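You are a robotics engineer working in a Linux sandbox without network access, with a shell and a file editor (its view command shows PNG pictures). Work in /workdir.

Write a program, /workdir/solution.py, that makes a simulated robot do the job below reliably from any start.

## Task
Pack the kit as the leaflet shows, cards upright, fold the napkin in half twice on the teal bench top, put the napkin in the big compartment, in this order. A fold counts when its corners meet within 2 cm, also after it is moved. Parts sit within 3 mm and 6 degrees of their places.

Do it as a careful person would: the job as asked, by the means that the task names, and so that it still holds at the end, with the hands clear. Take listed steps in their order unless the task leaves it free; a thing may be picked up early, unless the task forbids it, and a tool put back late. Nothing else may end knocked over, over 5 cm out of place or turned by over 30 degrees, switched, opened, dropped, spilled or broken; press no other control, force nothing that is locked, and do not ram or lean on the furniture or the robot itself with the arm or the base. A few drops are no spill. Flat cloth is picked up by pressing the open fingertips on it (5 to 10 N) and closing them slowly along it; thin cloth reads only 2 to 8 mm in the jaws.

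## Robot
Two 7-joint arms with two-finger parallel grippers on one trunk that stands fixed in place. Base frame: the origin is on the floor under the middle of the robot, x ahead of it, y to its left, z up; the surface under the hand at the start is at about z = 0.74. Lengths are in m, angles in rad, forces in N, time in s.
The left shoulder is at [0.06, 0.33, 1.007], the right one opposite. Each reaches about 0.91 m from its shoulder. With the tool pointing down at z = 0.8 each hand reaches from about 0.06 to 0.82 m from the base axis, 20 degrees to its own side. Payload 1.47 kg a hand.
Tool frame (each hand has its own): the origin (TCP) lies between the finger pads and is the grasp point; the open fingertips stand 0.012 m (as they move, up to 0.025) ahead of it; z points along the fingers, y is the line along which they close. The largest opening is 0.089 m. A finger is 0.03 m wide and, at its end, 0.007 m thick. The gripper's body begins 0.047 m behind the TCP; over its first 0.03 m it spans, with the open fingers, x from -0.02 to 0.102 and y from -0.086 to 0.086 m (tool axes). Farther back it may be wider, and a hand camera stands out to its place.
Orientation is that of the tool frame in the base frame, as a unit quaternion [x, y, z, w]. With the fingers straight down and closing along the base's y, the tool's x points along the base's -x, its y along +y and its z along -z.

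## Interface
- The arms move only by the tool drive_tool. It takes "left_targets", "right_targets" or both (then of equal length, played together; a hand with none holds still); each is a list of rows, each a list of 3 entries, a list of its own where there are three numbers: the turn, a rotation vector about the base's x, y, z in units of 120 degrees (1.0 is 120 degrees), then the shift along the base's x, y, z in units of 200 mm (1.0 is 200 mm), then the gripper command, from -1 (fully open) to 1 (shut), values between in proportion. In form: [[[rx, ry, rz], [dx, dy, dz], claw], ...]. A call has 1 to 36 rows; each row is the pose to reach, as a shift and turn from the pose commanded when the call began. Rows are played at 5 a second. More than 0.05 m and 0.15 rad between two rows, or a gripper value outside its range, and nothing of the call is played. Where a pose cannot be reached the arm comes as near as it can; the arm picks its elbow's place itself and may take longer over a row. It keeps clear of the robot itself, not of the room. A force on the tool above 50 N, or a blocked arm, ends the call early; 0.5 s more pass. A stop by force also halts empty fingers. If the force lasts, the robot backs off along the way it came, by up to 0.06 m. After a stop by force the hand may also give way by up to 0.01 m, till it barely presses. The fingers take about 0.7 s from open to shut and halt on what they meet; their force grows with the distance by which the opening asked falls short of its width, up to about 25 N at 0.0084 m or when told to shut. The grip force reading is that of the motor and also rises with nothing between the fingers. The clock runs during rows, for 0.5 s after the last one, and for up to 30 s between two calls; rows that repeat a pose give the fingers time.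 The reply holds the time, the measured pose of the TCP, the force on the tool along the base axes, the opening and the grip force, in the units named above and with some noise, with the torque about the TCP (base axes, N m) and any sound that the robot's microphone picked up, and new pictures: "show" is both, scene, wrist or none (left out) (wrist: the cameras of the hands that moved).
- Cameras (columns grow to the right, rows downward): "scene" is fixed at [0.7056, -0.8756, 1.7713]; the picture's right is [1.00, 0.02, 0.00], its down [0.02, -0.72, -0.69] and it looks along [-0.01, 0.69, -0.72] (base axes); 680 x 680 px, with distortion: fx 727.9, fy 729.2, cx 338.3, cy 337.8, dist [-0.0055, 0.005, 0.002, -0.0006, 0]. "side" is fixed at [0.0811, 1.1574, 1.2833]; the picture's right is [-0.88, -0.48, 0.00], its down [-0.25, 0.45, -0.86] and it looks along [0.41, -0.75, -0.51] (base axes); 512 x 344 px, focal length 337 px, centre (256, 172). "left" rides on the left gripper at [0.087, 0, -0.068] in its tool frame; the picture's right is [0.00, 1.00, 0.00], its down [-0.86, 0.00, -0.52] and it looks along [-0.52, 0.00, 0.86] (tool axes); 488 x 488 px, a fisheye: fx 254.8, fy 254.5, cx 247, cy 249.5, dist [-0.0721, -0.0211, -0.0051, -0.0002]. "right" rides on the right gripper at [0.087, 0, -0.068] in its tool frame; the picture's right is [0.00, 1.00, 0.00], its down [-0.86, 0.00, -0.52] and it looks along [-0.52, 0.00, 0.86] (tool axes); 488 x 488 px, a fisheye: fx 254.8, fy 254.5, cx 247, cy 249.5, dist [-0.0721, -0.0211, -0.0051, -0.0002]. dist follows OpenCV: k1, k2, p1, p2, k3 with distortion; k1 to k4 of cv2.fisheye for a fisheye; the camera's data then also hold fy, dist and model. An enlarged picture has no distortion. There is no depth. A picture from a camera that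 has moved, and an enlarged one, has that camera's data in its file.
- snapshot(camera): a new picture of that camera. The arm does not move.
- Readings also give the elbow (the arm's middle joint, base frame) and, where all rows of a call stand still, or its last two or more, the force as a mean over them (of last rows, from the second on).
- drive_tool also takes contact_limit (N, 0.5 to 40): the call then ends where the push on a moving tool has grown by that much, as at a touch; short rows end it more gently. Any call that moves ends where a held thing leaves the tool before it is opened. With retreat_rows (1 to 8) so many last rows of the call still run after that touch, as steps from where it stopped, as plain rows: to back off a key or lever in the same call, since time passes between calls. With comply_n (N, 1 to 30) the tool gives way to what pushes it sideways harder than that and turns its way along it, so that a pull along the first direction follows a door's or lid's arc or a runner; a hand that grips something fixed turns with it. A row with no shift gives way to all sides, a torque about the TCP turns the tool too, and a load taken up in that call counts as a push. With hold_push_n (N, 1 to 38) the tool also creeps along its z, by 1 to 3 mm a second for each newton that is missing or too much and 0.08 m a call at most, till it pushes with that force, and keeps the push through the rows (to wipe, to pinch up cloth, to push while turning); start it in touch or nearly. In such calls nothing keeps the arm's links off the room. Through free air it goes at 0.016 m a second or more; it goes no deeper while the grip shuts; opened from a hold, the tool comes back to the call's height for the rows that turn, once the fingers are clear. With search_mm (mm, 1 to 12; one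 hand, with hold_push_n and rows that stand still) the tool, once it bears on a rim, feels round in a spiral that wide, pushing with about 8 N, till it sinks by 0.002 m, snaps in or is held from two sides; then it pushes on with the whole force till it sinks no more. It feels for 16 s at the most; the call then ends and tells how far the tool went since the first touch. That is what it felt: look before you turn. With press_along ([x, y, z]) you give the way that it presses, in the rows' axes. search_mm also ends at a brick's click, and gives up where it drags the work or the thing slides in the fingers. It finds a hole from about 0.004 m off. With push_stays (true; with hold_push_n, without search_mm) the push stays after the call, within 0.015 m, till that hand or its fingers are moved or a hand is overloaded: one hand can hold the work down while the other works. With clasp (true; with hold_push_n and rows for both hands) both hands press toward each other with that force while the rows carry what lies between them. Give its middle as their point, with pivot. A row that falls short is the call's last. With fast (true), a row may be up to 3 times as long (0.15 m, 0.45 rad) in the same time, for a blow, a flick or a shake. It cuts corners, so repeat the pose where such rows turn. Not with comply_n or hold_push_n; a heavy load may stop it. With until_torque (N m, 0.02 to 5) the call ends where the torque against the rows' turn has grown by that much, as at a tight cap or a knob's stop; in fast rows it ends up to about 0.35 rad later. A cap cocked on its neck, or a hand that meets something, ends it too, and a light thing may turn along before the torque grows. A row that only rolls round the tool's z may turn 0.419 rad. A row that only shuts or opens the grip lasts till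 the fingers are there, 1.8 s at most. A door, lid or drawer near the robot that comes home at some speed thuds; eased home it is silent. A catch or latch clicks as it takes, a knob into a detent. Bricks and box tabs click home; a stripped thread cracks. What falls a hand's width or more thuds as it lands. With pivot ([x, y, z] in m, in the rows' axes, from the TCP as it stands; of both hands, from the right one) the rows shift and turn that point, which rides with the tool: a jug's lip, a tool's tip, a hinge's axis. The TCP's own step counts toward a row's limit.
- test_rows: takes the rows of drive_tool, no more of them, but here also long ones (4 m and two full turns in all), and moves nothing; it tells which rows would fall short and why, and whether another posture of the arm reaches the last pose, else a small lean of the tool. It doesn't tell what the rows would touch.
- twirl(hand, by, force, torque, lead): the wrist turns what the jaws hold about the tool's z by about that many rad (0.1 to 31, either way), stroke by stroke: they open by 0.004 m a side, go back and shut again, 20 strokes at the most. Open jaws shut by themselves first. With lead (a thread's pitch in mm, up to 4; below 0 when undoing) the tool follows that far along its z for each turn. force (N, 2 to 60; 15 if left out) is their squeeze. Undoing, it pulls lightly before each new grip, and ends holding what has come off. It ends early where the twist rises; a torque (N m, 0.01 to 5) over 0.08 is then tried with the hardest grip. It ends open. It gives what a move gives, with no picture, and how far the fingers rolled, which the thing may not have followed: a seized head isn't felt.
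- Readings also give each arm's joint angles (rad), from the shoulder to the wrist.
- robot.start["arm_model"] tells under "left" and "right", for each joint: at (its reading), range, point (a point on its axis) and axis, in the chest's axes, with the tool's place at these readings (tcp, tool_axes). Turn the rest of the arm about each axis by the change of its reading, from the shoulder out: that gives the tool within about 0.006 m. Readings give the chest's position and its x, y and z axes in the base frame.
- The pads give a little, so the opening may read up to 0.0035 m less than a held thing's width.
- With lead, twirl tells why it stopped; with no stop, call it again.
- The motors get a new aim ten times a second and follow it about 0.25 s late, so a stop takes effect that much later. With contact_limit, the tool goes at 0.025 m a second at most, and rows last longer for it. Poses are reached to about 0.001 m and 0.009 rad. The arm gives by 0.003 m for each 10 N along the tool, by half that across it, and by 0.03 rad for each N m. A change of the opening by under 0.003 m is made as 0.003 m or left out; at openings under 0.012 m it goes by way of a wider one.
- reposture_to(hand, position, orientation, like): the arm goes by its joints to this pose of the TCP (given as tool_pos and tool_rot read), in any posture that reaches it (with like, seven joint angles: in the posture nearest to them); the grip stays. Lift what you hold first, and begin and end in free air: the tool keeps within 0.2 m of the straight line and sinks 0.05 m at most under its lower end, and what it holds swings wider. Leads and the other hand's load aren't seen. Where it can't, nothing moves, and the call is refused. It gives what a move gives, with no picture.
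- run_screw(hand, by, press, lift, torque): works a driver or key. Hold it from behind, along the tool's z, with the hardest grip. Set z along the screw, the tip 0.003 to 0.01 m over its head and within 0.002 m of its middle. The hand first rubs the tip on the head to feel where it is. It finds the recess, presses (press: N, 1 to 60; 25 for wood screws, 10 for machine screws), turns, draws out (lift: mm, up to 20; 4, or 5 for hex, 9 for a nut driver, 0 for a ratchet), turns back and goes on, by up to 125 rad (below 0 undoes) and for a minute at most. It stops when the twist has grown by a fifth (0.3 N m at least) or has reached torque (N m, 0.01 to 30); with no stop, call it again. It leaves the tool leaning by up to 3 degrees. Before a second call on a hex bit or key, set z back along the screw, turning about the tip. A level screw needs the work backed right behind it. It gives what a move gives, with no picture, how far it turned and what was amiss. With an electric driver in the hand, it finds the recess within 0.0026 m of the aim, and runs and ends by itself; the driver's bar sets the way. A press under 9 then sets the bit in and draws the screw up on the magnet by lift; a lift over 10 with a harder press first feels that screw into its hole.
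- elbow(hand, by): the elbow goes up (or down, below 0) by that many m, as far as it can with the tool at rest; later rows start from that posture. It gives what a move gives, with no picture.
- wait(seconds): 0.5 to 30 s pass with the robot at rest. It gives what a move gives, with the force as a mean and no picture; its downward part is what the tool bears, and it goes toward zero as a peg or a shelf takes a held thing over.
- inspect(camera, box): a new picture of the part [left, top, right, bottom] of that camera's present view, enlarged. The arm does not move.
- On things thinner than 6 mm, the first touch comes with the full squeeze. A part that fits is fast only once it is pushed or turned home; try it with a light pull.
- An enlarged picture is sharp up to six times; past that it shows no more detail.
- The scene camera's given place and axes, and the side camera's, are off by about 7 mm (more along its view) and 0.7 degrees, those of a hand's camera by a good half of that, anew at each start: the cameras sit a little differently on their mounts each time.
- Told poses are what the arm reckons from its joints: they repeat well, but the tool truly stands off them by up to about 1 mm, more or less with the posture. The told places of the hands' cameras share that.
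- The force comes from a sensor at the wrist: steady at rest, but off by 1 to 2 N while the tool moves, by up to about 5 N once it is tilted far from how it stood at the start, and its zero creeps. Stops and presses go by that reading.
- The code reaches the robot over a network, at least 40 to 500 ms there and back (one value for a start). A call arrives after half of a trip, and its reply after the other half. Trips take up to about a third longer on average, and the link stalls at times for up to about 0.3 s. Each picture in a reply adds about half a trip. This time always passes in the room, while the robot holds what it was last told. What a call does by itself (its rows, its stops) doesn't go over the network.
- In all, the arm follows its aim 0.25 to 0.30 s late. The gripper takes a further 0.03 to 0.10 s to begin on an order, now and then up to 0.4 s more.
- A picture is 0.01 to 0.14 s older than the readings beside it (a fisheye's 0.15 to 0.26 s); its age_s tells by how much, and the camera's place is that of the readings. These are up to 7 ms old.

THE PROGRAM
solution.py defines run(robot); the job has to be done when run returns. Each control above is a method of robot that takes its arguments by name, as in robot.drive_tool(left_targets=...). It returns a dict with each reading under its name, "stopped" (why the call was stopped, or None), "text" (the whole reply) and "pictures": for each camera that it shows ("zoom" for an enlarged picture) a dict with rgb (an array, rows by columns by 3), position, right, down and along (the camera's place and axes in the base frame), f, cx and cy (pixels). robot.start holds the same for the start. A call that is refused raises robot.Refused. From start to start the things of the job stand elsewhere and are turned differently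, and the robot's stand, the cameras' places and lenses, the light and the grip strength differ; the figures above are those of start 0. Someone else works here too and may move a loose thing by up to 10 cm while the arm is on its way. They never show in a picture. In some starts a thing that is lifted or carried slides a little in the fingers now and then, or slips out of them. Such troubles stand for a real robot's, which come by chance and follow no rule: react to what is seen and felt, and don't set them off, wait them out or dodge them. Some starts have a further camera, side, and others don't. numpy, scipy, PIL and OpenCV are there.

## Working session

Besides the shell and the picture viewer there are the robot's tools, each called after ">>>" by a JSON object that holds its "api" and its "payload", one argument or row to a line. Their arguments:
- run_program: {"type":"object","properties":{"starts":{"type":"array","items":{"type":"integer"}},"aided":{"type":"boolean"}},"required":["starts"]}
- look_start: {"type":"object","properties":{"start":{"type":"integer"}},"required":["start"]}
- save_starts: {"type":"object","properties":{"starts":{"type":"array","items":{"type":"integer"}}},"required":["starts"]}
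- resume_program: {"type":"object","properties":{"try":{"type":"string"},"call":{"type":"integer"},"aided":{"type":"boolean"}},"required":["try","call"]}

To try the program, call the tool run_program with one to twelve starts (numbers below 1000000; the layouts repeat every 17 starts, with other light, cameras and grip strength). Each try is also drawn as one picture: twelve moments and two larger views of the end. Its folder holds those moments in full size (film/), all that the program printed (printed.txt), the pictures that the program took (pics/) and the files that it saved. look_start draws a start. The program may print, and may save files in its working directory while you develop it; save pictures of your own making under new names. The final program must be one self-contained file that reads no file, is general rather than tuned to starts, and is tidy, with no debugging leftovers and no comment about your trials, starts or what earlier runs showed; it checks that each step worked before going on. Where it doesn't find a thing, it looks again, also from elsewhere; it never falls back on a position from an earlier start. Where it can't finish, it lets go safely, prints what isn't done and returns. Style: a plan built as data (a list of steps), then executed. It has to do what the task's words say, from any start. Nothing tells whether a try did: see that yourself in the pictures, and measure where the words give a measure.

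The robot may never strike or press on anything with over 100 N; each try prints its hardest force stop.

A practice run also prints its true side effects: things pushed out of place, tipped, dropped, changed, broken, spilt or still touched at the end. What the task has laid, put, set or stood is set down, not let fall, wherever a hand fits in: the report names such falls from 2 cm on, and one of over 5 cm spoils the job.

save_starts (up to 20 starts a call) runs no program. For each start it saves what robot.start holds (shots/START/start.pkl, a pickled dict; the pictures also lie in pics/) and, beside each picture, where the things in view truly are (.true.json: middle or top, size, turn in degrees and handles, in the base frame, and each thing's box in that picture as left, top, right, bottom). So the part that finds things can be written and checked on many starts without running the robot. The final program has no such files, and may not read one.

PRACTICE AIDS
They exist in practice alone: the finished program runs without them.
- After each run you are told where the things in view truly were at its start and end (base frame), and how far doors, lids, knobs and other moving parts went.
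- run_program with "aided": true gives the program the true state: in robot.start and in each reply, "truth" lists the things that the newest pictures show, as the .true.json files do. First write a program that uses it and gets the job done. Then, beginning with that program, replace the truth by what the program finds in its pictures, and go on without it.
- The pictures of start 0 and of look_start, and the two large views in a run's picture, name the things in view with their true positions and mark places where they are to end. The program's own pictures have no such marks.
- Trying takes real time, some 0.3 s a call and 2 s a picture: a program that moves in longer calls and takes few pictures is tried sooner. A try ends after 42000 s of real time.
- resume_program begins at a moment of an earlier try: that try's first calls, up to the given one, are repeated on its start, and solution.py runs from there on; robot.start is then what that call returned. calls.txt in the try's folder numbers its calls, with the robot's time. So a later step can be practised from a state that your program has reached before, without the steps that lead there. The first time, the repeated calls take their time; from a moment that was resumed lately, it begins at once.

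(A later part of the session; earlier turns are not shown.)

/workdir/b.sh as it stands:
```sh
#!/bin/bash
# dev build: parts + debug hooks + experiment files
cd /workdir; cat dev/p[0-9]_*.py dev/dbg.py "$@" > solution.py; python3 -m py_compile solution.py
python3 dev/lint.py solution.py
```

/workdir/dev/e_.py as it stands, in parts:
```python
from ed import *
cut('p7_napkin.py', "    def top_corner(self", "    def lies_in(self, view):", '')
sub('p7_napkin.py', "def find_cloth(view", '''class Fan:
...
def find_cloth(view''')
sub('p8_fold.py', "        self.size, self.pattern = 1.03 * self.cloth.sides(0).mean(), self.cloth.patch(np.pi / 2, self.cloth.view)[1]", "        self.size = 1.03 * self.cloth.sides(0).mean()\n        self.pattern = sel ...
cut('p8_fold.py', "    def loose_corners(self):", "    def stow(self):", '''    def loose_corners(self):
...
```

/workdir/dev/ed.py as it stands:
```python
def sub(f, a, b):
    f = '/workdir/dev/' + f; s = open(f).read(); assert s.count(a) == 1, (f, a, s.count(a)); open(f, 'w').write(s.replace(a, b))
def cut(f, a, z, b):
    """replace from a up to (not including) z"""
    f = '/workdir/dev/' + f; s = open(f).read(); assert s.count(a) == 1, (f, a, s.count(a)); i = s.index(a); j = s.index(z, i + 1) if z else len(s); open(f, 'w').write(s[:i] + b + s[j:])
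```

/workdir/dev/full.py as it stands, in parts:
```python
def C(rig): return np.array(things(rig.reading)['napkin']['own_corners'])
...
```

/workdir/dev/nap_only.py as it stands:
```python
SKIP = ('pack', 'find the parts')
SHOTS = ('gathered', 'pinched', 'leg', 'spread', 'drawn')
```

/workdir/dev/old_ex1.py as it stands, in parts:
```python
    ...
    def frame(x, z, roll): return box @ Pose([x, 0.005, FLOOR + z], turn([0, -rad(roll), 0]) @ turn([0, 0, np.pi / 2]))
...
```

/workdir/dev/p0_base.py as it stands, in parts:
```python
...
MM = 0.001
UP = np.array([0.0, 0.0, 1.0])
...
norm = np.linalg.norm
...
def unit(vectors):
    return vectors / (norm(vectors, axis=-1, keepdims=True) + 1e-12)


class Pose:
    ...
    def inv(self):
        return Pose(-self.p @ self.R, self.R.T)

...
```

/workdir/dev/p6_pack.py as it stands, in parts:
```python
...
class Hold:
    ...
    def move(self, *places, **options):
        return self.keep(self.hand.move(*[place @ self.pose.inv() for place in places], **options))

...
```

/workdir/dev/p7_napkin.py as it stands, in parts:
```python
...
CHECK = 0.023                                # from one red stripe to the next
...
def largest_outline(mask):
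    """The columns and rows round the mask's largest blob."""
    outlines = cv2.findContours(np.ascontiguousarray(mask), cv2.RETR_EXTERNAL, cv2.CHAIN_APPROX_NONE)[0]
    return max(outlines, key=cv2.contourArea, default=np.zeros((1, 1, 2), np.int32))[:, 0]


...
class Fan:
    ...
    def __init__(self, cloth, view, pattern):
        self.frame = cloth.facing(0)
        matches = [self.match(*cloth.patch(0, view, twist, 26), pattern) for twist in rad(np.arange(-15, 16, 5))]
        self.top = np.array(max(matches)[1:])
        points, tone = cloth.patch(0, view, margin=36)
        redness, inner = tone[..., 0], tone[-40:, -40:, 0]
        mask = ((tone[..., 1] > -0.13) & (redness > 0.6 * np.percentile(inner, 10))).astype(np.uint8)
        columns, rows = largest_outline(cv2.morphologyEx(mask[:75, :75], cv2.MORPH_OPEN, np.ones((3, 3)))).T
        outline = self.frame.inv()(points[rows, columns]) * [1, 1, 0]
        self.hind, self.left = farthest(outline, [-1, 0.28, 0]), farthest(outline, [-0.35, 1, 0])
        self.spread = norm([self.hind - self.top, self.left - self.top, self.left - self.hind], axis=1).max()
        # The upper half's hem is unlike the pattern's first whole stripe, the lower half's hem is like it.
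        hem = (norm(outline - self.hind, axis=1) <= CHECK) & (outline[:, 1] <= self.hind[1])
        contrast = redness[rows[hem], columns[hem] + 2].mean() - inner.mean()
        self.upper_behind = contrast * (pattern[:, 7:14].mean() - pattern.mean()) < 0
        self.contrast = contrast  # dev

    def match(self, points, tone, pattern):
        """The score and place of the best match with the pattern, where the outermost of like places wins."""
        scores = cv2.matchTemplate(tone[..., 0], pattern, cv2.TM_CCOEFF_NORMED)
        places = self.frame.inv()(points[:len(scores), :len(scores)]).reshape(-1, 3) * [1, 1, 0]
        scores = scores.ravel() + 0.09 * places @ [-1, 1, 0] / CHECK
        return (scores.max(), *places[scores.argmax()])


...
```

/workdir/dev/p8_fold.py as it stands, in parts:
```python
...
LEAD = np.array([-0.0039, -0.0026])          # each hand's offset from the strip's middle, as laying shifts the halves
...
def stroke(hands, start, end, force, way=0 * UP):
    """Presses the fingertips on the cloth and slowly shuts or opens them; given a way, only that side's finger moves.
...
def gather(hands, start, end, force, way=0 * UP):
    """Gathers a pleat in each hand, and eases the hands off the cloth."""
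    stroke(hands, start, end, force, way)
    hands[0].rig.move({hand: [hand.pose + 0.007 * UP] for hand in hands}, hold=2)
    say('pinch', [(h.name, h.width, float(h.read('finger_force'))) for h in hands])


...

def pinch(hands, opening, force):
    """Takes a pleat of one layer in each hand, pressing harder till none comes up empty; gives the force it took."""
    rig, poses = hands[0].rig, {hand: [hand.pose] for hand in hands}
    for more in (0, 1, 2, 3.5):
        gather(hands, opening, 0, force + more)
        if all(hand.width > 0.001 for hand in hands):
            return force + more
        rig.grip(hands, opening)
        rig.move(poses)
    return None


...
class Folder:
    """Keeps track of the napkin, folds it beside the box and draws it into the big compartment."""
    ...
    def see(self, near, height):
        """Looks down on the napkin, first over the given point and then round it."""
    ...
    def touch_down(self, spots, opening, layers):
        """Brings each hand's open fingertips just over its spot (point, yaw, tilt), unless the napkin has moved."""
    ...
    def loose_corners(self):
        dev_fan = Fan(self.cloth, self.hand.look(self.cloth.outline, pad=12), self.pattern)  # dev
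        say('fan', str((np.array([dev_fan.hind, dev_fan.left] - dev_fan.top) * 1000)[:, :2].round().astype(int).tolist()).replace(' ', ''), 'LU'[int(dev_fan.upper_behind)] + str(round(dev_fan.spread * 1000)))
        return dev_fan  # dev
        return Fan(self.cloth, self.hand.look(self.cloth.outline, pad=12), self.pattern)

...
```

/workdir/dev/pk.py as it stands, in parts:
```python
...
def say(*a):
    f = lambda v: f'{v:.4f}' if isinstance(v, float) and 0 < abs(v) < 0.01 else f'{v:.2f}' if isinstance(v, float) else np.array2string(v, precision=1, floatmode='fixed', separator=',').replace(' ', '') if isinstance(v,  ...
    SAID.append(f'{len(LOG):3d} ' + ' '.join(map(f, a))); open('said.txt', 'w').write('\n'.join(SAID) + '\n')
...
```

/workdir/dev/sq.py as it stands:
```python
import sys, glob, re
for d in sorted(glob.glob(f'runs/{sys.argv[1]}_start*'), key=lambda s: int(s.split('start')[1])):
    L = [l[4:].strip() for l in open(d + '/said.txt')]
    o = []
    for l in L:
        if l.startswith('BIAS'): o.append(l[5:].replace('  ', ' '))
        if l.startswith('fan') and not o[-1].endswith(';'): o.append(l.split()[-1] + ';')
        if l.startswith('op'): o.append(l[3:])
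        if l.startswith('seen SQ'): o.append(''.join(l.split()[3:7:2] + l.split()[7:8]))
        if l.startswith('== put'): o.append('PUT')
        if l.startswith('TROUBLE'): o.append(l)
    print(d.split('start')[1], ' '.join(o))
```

```bash
cd /workdir/dev; cat nf.py; echo -----; cat tz5.py; cd ..; python3 dev/sq.py 118
```

```text
# replays Fan on the pictures of unaided runs
import sys, glob, json, numpy as np, cv2
from PIL import Image
src = ''.join(open(f).read() for f in sorted(glob.glob('/workdir/dev/p[0-9]_*.py'))); say = lambda *a: None; exec(src)
I = lambda v: str((np.array(v) * 1000).round().astype(int).tolist()).replace(' ', '')
def load(f):
    d = json.load(open(f[:-3] + 'json')); d['rgb'] = np.array(Image.open(f).convert('RGB')); v = View(d)
    R = v.eye.R @ np.array([[0, 1, 0], [-0.857, 0, -0.516], [-0.516, 0, 0.857]]); v.tcp = Pose(v.eye.p - R @ EYE, R); v.wide = v; return v
ims = []
for run in sys.argv[1:]:
    F = sorted(glob.glob(f'/workdir/runs/{run}/pics/*.png'), key=lambda f: int(f.split('/')[-1].split('_')[0])); kinds = ''.join(f.split('_')[-1][0] for f in F); pat = None; level = 0
    k0 = len(kinds[:kinds.rindex('l' * 7)].rstrip('l'))
    for k in range(k0, len(F)):
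        v = load(F[k])
        if pat is None:
            c = find_cloth(v)
            if c and c.sides(0).min() > 0.28: pat = c.patch(np.pi / 2, v)[1][..., 0]
        if kinds[k] == 'z' and kinds[k - 1] == 'l':
            v.wide = load(F[k - 1]); cl = find_cloth(v.wide, 0.004); fan = Fan(cl, v, pat); f = fan.frame; m = (fan.hind + fan.left) / 2
            x, y = np.meshgrid(m[0] + np.arange(-25, 45, 1 / 4) * MM, m[1] - np.arange(-25, 45, 1 / 4) * MM)
            im = sample(v.rgb, v.project(f(np.dstack([x, y, 0 * x + cl.height])))).astype(np.uint8).copy(); P = lambda q: (int((q[0] - m[0] + .025) * 4000), int((m[1] - q[1] + .025) * 4000))
            for q in (fan.hind, fan.left): cv2.circle(im, P(q), 3, (0, 255, 0), 1)
            cv2.circle(im, P(fan.top), 5, (0, 0, 255), 1); cv2.putText(im, run[-3:] + ':' + F[k].split('/')[-1].split('_')[0] + ' ' + 'LU'[int(fan.upper_behind)] + I(fan.spread), (2, 12), 0, 0.45, (255, 255, 0), 1); ims.append(im)
ims += [ims[0] * 0] * (-len(ims) % 5)
Image.fromarray(np.vstack([np.hstack(ims[i:i + 5]) for i in range(0, len(ims), 5)])).save('/tmp/m1.png')
-----
from tz4 import *
from scipy.ndimage import minimum_filter
def cands(d,h,w,b):
    p=d['pat']; sx=-np.sign(p[:,7:14].mean()-p.mean()); sy=-np.sign(p[7:14].mean()-p.mean()); W=lambda n:np.clip(3*np.cos(2*np.pi*(np.arange(-b,n)+1.3)/23.3),-1,1)
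    T=(sx*W(w)[None]+sy*W(h)[:,None])/2; T=np.dstack([T,T*0+1]).astype(np.float32); out=[]
    for k,(pts,S) in enumerate(d['S']):
        n0,n1=S.shape[0]-h-b+1,S.shape[1]-w-b+1
        def ssd(r0,r1,c0,c1): return cv2.matchTemplate(S,T[r0:r1,c0:c1],cv2.TM_SQDIFF)[r0:r0+n0,c0:c0+n1]/((r1-r0)*(c1-c0))
        i=ssd(b,b+h,b,b+w); m=i<.45; m[70:]=m[:,70:]=False
        out.append(np.c_[pts[b:b+n0,b:b+n1][m]-d['t'][0],i[m],ssd(0,b,b,b+w)[m],ssd(b,b+h,0,b)[m],ssd(b,b+8,b,b+8)[m]])
    return np.vstack(out).astype(np.float32)
120 [12,17,14][-4,-16,-13]23 U14; pinch [4,7,5][5,-6,-3]11 U8; PUT [10,11,10][-4,-16,-15]19 U11;
138 [2,2,1][0,1,5]5 U7; PUT [10,10,10][-4,-2,0]10 U11;
141 [11,17,16][-6,-10,-7]19 L19; pinch [5,9,9][-2,-5,-3]11 L12; PUT [-6,2,3][2,-3,-2]10 U4;
142 [2,-3,-4][-1,2,7]10 U10; PUT [-2,-4,-5][1,4,6]8 U8;
143 [11,11,9][-6,-6,-4]13 U15; pinch [8,7,6][-1,-1,2]8 U7; PUT [6,6,4][-2,-2,1]7 U7;
146 [-2,-2,-5][1,-6,-3]7 U3; PUT [-5,-5,-7][3,-3,-2]8 U6;
147 [10,12,11][-6,-11,-8]17 U18; pinch [7,8,7][-2,-7,-4]10 U10; PUT [7,7,6][-4,-5,-3]9 U9;
152 [10,6,3][-2,-4,0]10 U12; pinch [8,6,1][-1,-3,2]8 U10; PUT [7,6,5][-3,-5,-1]8 U10;
```

```bash
cd /workdir/dev; cat full.py; echo ----; grep -n "def tips_at" -A8 p0_base.py p1_hand.py; grep -n "def move" -A12 p1_hand.py | head -50; grep -n "^BAY\|^FLOOR\|^BENCH" p*.py
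```

```text
def C(rig): return np.array(things(rig.reading)['napkin']['own_corners'])
def has(rig): return 'truth' in rig.reading and 'napkin' in things(rig.reading)
def rectify(v, f, w, h, cell=0.0005, z=0.002):
    xs = np.arange(-w / 2, w / 2, cell); ys = np.arange(h / 2, -h / 2, -cell)
    return sample(v.rgb, v.project(f(np.stack([*np.meshgrid(xs, ys), np.full((len(ys), len(xs)), z)], -1))))
def state(rig, tag, along, across=None):
    if not has(rig): return
    c = C(rig); across = -np.cross(UP, along) if across is None else across; ints = lambda v: str((np.array(v) * 1000).round().astype(int).tolist()).replace(' ', '')
    pairs = [norm(c[i] - c[j]) for i in range(4) for j in range(i)]
    if min(pairs) > 0.2: return say(tag, 'open', ints(c[:, :2]))
    if max(pairs) > 0.2:
        a = unit((c[0] + c[3] - c[1] - c[2]) * [1, 1, 0]); b = -UP if tag == 'hang' else np.cross(UP, a)
        return say(tag, 'STRIP lower-top A', ints([(c[3] - c[0]) @ a, (c[3] - c[0]) @ b]), 'B', ints([(c[2] - c[1]) @ a, (c[2] - c[1]) @ b]))
    d = (c - c[1])[[2, 3, 0]]
    say(tag, 'SQUARE along', ints(d @ along), 'across', ints(d @ across), 'MAX', round(max(pairs) * 1000), things(rig.reading)['napkin']['lies_open'], round(rig.reading['clock']))
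def peek(who, tag, what):
    if isinstance(who, Rig):
        if tag in SHOTS:
            h = min(who.hands, key=lambda h: h.pose.p[2] - 0.02 * h.side); TAG[0] = 'p'; h.look(h.pose(corners([0.01, -0.045, -0.01], [0.025, 0.045, 0.045])), pad=5); TAG[0] = ''
        if tag == 'hang' and has(who):
            d = (C(who) - pair_frame(who).p)[[1, 2, 3, 0]] * 1000; say('HANG fwd', (d @ what).round(), 'len', -d[:, 2].round(), 'z', round((pair_frame(who).p[2] - BENCH) * 1000))
        return state(who, tag, -UP if tag == 'hang' else -what, np.cross(UP, what))
    if tag == 'stowed':
        LOG.append(dict(rgb=rectify(what, who.packer.box @ Pose(BAY), 0.24, 0.24), tag='rect')); return state(who.rig, tag, -who.packer.box.R[:, 0])
    f = who.cloth.facing(rad(25)); big = who.cloth.sides(0).max() > 0.2
    LOG.append(dict(rgb=rectify(what, f, 0.38 if big else 0.22, 0.38 if who.cloth.sides(0).min() > 0.2 else 0.22), tag='rect'))
    x = f.R[:, 0]
    if has(who.rig) and not big:
        d = C(who.rig).mean(0) - f.p; x = max([-f.R[:, 0], f.R[:, 1]], key=lambda a: d @ a - np.cross(UP, a) @ d)
    state(who.rig, tag, x)
def aftermath(rig):
    rig.note(rig.robot.wait(seconds=2))
    r = rig.note(rig.robot.snapshot(camera='scene')); LOG.append(dict(rgb=r['pictures']['scene']['rgb'], tag='scene'))
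SKIP = ()
def run(robot):
    rig = Rig(robot); packer = Packer(rig); folder = Folder(rig, packer); failed = False
    try:
        for name, action, arguments in make_plan(rig, packer, folder):
            if name.startswith(SKIP) or failed and name.startswith('pack'): continue
            say('==', name, round(rig.reading['clock']))
            try: carry_out(action, arguments)
            except (Trouble, robot.Refused) as e:
                print('TROUBLE', name, e); say('TROUBLE', e); aftermath(rig); rig.withdraw(); failed = True
                if not name.startswith('pack'): break
            if name.startswith('calibrate'): say('fix', str([(h.fix * 1000).round(3).tolist() for h in rig.hands]), str(packer.box.p.round(4).tolist()), str(round(packer.box.yaw, 4)))
        pass
    finally: dump()

SHOTS = ('tipped', 'pinched', 'ironed', 'landed')
CAMS = {}
def zoom(rig, point, half=0.16, cam='scene', tag='z'):
    d = rig.robot.snapshot(camera=cam)['pictures'][cam] if cam not in CAMS else CAMS[cam]; CAMS[cam] = d
    v = View(d); px = v.project(np.array(point)); h = half * v.f[0] / norm(np.array(point) - v.eye.p)
    b = np.clip([px - h, px + h], 0, np.array(d['rgb'].shape[1::-1])).ravel().astype(int).tolist()
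    try: r = rig.robot.inspect(camera=cam, box=b); LOG.append(dict(rgb=r['pictures']['zoom']['rgb'], tag=tag))
    except rig.robot.Refused: pass
----
56:    def move(self, *goals, pace=0.045, hold=0, **options):
57-        return self.play(between(self.pose, goals, pace) + [goals[-1]] * hold, **options)
58-
59-    def route(self, goal, height=None):
60-        """Three stations to the goal: up clear of the bench, half way round, and over the goal."""
61-        first, last = (pose.at_height(max(pose.p[2], height or self.rig.cruise)) for pose in (self.pose, goal))
62-        half = first.toward(last, 0.5)
63-        swings = self.arm.swing(first), self.arm.swing(last)
64-        if abs(swings[0] - swings[1]) > 2:
65-            half = tool(half.p, self.arm.azimuth(half.p) + np.mean(swings))
66-        return [self.arm.eased(pose) for pose in (first, half, last)]
67-
68-    def travel(self, stations, pace=0.045):
--
177:    def move(self, goals, pace=0.045, hold=0, **options):
178-        """Moves the hands together, each through its own list of goals."""
179-        paths = {hand: [hand.pose] for hand in goals}
180-        for leg in zip(*goals.values()):
181-            count = max(len(between(paths[hand][-1], [goal], pace)) for hand, goal in zip(goals, leg))
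182-            for hand, goal in zip(goals, leg):
183-                paths[hand] += [paths[hand][-1].toward(goal, share) for share in easing(count)]
184-        return self.play({hand: path[1:] + path[-1:] * hold for hand, path in paths.items()}, {}, **options)
185-
186-    def go(self, goals, hold=0):
187-        """Takes the hands to their goals over the tops of things."""
188-        return self.move({hand: hand.route(goal) + [goal] for hand, goal in goals.items()}, hold=hold)
189-
p0_base.py:14:BENCH = 0.74
p3_kit.py:28:FLOOR, TRAY, RIM, LEDGE = 0.006, 0.0222, 0.036, 0.0175
p3_kit.py:35:BAY = np.array([-0.055, 0.0, FLOOR])                            # the middle of the big compartment
```

```bash
cd /workdir/dev; python3 - <<'E'
from ed import *
f='p7_napkin.py'
sub(f,'''        mask = ((tone[..., 1] > -0.13) & (redness > 0.6 * np.percentile(inner, 10))).astype(np.uint8)
        columns, rows = largest_outline(cv2.morphologyEx(mask[:75, :75], cv2.MORPH_OPEN, np.ones((3, 3)))).T
''','''        mask = self.covered(tone)[:75, :75].astype(np.uint8)
        columns, rows = largest_outline(cv2.morphologyEx(mask, cv2.MORPH_OPEN, np.ones((3, 3)))).T
''')
sub(f,'''    def match(self, points, tone, pattern):
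        """The score and place of the best match with the pattern, where the outermost of like places wins."""
        scores = cv2.matchTemplate(tone[..., 0], pattern, cv2.TM_CCOEFF_NORMED)
        places = self.frame.inv()(points[:len(scores), :len(scores)]).reshape(-1, 3) * [1, 1, 0]
        scores = scores.ravel() + 0.09 * places @ [-1, 1, 0] / CHECK
''','''    @staticmethod
    def covered(tone):
        """Where the patch shows cloth."""
        return (tone[..., 1] > -0.13) & (tone[..., 0] > 0.6 * np.percentile(tone[-40:, -40:, 0], 10))

    def match(self, points, tone, pattern):
        """The score and place of the best match with the pattern; of like places on the cloth the outermost wins."""
        scores = cv2.matchTemplate(tone[..., 0], pattern, cv2.TM_CCOEFF_NORMED)
        tried = np.s_[:len(scores), :len(scores)]
        scores += cv2.blur(self.covered(tone).astype(np.float32), (7, 7), anchor=(0, 0))[tried].clip(0, 0.7)
        places = self.frame.inv()(points[tried]).reshape(-1, 3) * [1, 1, 0]
        scores = scores.ravel() + 0.2 * places @ [-1, 1, 0] / CHECK
''')
E
ls -la /tmp/z.pkl; time python3 tz.py 1
```

```text
-rw-r--r-- 1 agent agent 382819960 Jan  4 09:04 /tmp/z.pkl
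0 115_start137 46 1 true [22,8],[6,-2],[8,1]] top [1,0] out [[1,-1],[12,4]] [12,23] -0.17
1 115_start137 55 1 true [22,9],[9,-3],[10,1]] top [1,-1] out [[-1,-2],[11,4]] [13,24] -0.15
2 115_start137 58 1 true [24,9],[11,-2],[12,2]] top [1,0] out [[0,-1],[13,5]] [14,25] -0.14
3 115_start137 67 1 true [27,8],[12,-2],[13,2]] top [3,0] out [[1,-3],[3,0]] [4,28] -0.15
4 115_start139 30 0 true [-14,-2],[-12,-5],[-9,0]] top [0,-3] out [[-14,-5],[-10,-2]] [14,14] -0.17
5 115_start144 29 0 true [-12,-9],[-13,-9],[-10,-4]] top [1,-3] out [[-13,-11],[1,0]] [18,16] -0.17
6 116_start137 39 0 true [6,8],[-3,-6],[-2,-2]] top [2,4] out [[-4,-9],[7,7]] [19,17] -0.07
7 116_start137 45 0 true [10,4],[0,-11],[2,-7]] top [2,0] out [[0,-1],[1,0]] [2,18] -0.13
8 116_start137 48 0 true [7,6],[-3,-10],[1,-3]] top [0,1] out [[-2,1],[7,5]] [11,19] -0.11
9 116_start138 40 0 true [-2,-13],[-18,-25],[-25,-26]] top [-2,-1] out [[-25,-27],[0,-1]] [36,36] -0.11
10 116_start138 43 0 true [7,-3],[-7,-14],[-13,-14]] top [0,2] out [[-13,-15],[1,1]] [21,23] -0.06
11 116_start138 46 0 true [13,-2],[10,-9],[3,-10]] top [-9,-18] out [[-10,-21],[1,0]] [24,13] 0.02
12 116_start138 49 0 true [12,-4],[11,-15],[5,-16]] top [-2,1] out [[-7,-18],[0,-1]] [20,19] -0.06
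13 116_start139 41 0 true [-24,-18],[-9,-13],[-6,-9]] top [-22,-32] out [[-23,-20],[3,-1]] [40,30] -0.26
14 116_start139 44 0 true [-18,-23],[-16,-24],[-14,-21]] top [1,-19] out [[-18,-25],[3,-1]] [31,29] -0.18
15 116_start139 47 0 true [-25,-27],[-25,-32],[-22,-29]] top [-1,-2] out [[-26,-30],[1,-2]] [39,40] -0.24
16 116_start140 36 0 true [-14,-7],[-14,-13],[-11,-10]] top [-1,-14] out [[-16,-8],[0,1]] [18,19] -0.19
17 116_start140 45 0 true [-28,-15],[-22,-22],[-16,-19]] top [-6,-14] out [[-28,-15],[-1,-1]] [31,32] -0.28
18 116_start141 40 0 true [-13,-16],[-16,-25],[-16,-25]] top [2,-14] out [[-16,-26],[2,0]] [31,30] -0.09
19 116_start141 43 0 true [-5,-13],[-6,-19],[-6,-18]] top [-1,-15] out [[-8,-11],[0,1]] [16,20] -0.16
20 116_start141 46 0 true [-18,-26],[-35,-44],[-35,-43]] top [-2,-1] out [[-21,-34],[0,-1]] [39,57] 0.11
21 116_start141 49 0 true [-16,-18],[-21,-31],[-20,-31]] top [-5,-19] out [[-21,-32],[1,0]] [38,38] 0.01
22 116_start142 31 0 true [-16,-4],[-30,-17],[-28,-15]] top [-1,0] out [[-31,-19],[-8,-2]] [35,35] 0.2
23 116_start142 37 0 true [9,11],[-2,-3],[-1,-1]] top [5,5] out [[-2,0],[10,11]] [16,18] -0.04
24 116_start142 43 0 true [7,3],[-4,-14],[-2,-11]] top [0,1] out [[-2,0],[-1,1]] [2,21] -0.1
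25 116_start142 46 0 true [7,2],[-3,-14],[-2,-15]] top [0,0] out [[-1,0],[-1,0]] [1,20] -0.12
26 116_start142 49 0 true [7,8],[1,-8],[3,-8]] top [1,0] out [[-1,1],[7,7]] [11,17] -0.14
27 116_start143 40 0 true [12,13],[-1,-12],[3,-9]] top [1,1] out [[-1,0],[13,12]] [19,28] -0.08
28 116_start143 43 0 true [7,18],[2,4],[5,8]] top [0,-8] out [[-1,1],[6,20]] [29,19] -0.13
29 116_start143 46 0 true [2,10],[-2,-7],[1,-4]] top [-2,8] out [[-2,2],[3,11]] [10,18] -0.14
30 116_start143 49 0 true [5,31],[-2,8],[1,11]] top [2,-5] out [[-2,7],[7,30]] [35,32] -0.14
31 116_start144 46 0 true [14,9],[-1,1],[4,6]] top [1,-2] out [[0,0],[4,5]] [8,17] -0.19
32 117_start146 40 0 true [-14,-2],[-17,-10],[-11,-6]] top [-1,0] out [[-16,-7],[-14,-2]] [16,19] -0.01
33 117_start146 49 1 true [-12,-3],[-11,-11],[7,-1]] top [0,-1] out [[-11,-4],[-11,-3]] [11,21] -0.11
34 117_start146 53 1 true [-6,-1],[-3,-9],[15,1]] top [-1,0] out [[-6,-3],[-1,0]] [6,21] -0.12
35 117_start146 56 1 true [-6,-1],[-3,-9],[15,1]] top [-1,0] out [[-6,-3],[-4,-1]] [6,21] -0.11
36 117_start150 34 0 true [-14,-5],[-23,-10],[-22,-7]] top [2,1] out [[-23,-10],[-6,-2]] [26,25] 0.24
37 117_start150 38 0 true [-12,-6],[-13,-8],[-14,-5]] top [2,1] out [[-14,-9],[0,0]] [19,15] -0.06
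38 117_start152 31 0 true [-16,-6],[-18,-16],[-15,-13]] top [0,0] out [[-16,-7],[0,-1]] [18,24] -0.17
39 117_start152 39 0 true [-13,-6],[-14,-15],[-7,-11]] top [1,0] out [[-13,-7],[1,0]] [15,21] -0.18
40 117_start152 56 1 true [-10,-5],[-10,-16],[4,-4]] top [0,-1] out [[-10,-6],[0,-1]] [12,19] -0.16
41 117_start152 60 1 true [-11,-5],[-10,-16],[11,-1]] top [1,0] out [[-11,-6],[1,0]] [13,26] -0.18
42 117_start152 64 1 true [-5,-3],[-2,-13],[17,0]] top [1,0] out [[-5,-4],[1,-1]] [7,23] -0.17
43 117_start152 67 1 true [-5,-3],[-2,-13],[17,0]] top [1,0] out [[-5,-4],[1,-1]] [7,23] -0.17
44 118_start120 31 0 true [-12,-4],[-17,-16],[-14,-13]] top [0,-2] out [[-14,-5],[-7,-2]] [14,23] -0.17
45 118_start120 41 1 true [-10,-4],[-11,-16],[-10,-15]] top [0,-1] out [[-10,-5],[1,0]] [11,19] -0.15
46 118_start120 42 1 true [-10,-4],[-11,-16],[-10,-15]] top [0,-1] out [[-10,-5],[1,0]] [11,19] -0.15
47 118_start120 45 1 true [-10,-4],[-11,-16],[-10,-15]] top [0,-1] out [[-10,-5],[1,0]] [11,19] -0.15
48 118_start147 27 0 true [-10,-6],[-12,-11],[-11,-8]] top [1,-1] out [[-12,-13],[1,-1]] [18,17] -0.14
0 131 [ 0.3 -0.4  0.2 -0.6  0.4] [2.5 4.7 1.2 1.  4.7]
1 136 [ 0.8 -0.1  0.3 -0.5 -0.5] [1.1 1.3 0.8 0.9 4.7]
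-99 -4 40 [-0.19, 0.16, 0.27]
-4 -2 19 [-0.18, -0.12, 0.17]
-2 0 46 [-0.21, -0.16, -0.06]
0 2 39 [-0.24, -0.16, -0.06]
2 4 35 [-0.24, -0.15, 0.05]
4 99 88 [-0.28, -0.17, 0.02]
real	1m15.976s
user	1m10.841s
sys	0m5.120s
```

```bash
cd /workdir/dev; grep -n "def tips_at" -A5 p*.py; python3 - <<'E'
from ed import *
f='p8_fold.py'
sub(f,'def pinch(hands, opening, force):','def pinch(hands, opening, force, way=0 * UP):')
sub(f,'gather(hands, opening, 0, force + more)','gather(hands, opening, 0, force + more, way)')
E
cat > ex5.py <<'E'

_find = Folder.find
def find(self):
    self.rig.rng = rng = np.random.default_rng(int(self.rig.robot.start['left_tool_pos'][0] * 1e4)); LEAD[0] += 0.006; LEAD[1] += 0.001; _find(self)
Folder.find = find
def set_back(self, allowed):
    hand = self.rig.left; kind = self.rig.rng.choice(['A', 'B20', 'B50'])
    for _ in range(3):
        fan = self.loose_corners(); t = fan.frame.inv()(C(self.rig)[[1, 2, 3, 0]]) * [1, 1, 0]
        top, hind, left = t[0], t[1], (t[2] + t[3]) / 2
        shift = left - hind
        if shift @ [1, 1, 0] < 0 or norm(shift) < allowed: break
        say('op ' + kind)
        if kind == 'A':
            way = 0.54 * fan.frame.R @ unit(shift)
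            self.touch_down({hand: (fan.frame([max(top[0] + 0.02, hind[0] + 0.029), hind[1] - 0.015, 0]), fan.frame.yaw + np.pi / 2, 0.0)}, 0.04, 2)
            stroke([hand], 0.04, 0.016, 6, -way)
            stroke([hand], 0.016, 0.04, 6, way)
        else:
            overlap = np.clip(min(top[0], left[0]) - hind[0] - 0.003, 0.008, 0.02); way = fan.frame.R[:, 1]; lift = int(kind[1:]) * MM
            self.touch_down({hand: (fan.frame(hind + [overlap - 0.015, -0.024, 0]), fan.frame.yaw, 0.0)}, 0.026, 2)
            force = pinch([hand], 0.026, 5, way)
            say('op w%.1f/%s' % (hand.width * 1000, force))
            if force:
                end = hand.pose + fan.frame.R @ shift
                up = end + lift * (UP + 0.25 * fan.frame.R[:, 0])
                hand.move(up + -shift[1] * way, up, end, end + -0.004 * UP, pace=0.007)
                stroke([hand], 0, 0.026, force, way)
        hand.move(hand.pose + 0.04 * UP)
        self.see(fan.frame.p, 0.28)
Folder.set_back = set_back
_mp = make_plan
def make_plan(rig, packer, folder):
    p = _mp(rig, packer, folder); k = [n for n, _, _ in p].index('tighten its top layer')
    p = p[:k] + [('set back', folder.set_back, (0.011,))] + p[k:]
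    return [s for s in p if not s[0].startswith(('even', 'tighten its top layer there', 'see that'))]
E
cd ..; ./b.sh dev/pk.py dev/full.py dev/nap_only.py dev/fast.py dev/ex5.py
```

```text
p2_edges.py:36:def tips_at(point, yaw, tilt, width):
p2_edges.py-37-    """The tool pose that has the fingertips just on this point."""
p2_edges.py-38-    pose = tool(point, yaw, tilt)
p2_edges.py-39-    return pose + (0.015 * abs(np.sin(tilt)) * UP - fingertip(width) * pose.R[:, 2])
p2_edges.py-40-
p2_edges.py-41-
arity 1799 self.covered(tone)
arity 1819 self.covered(tone)
```

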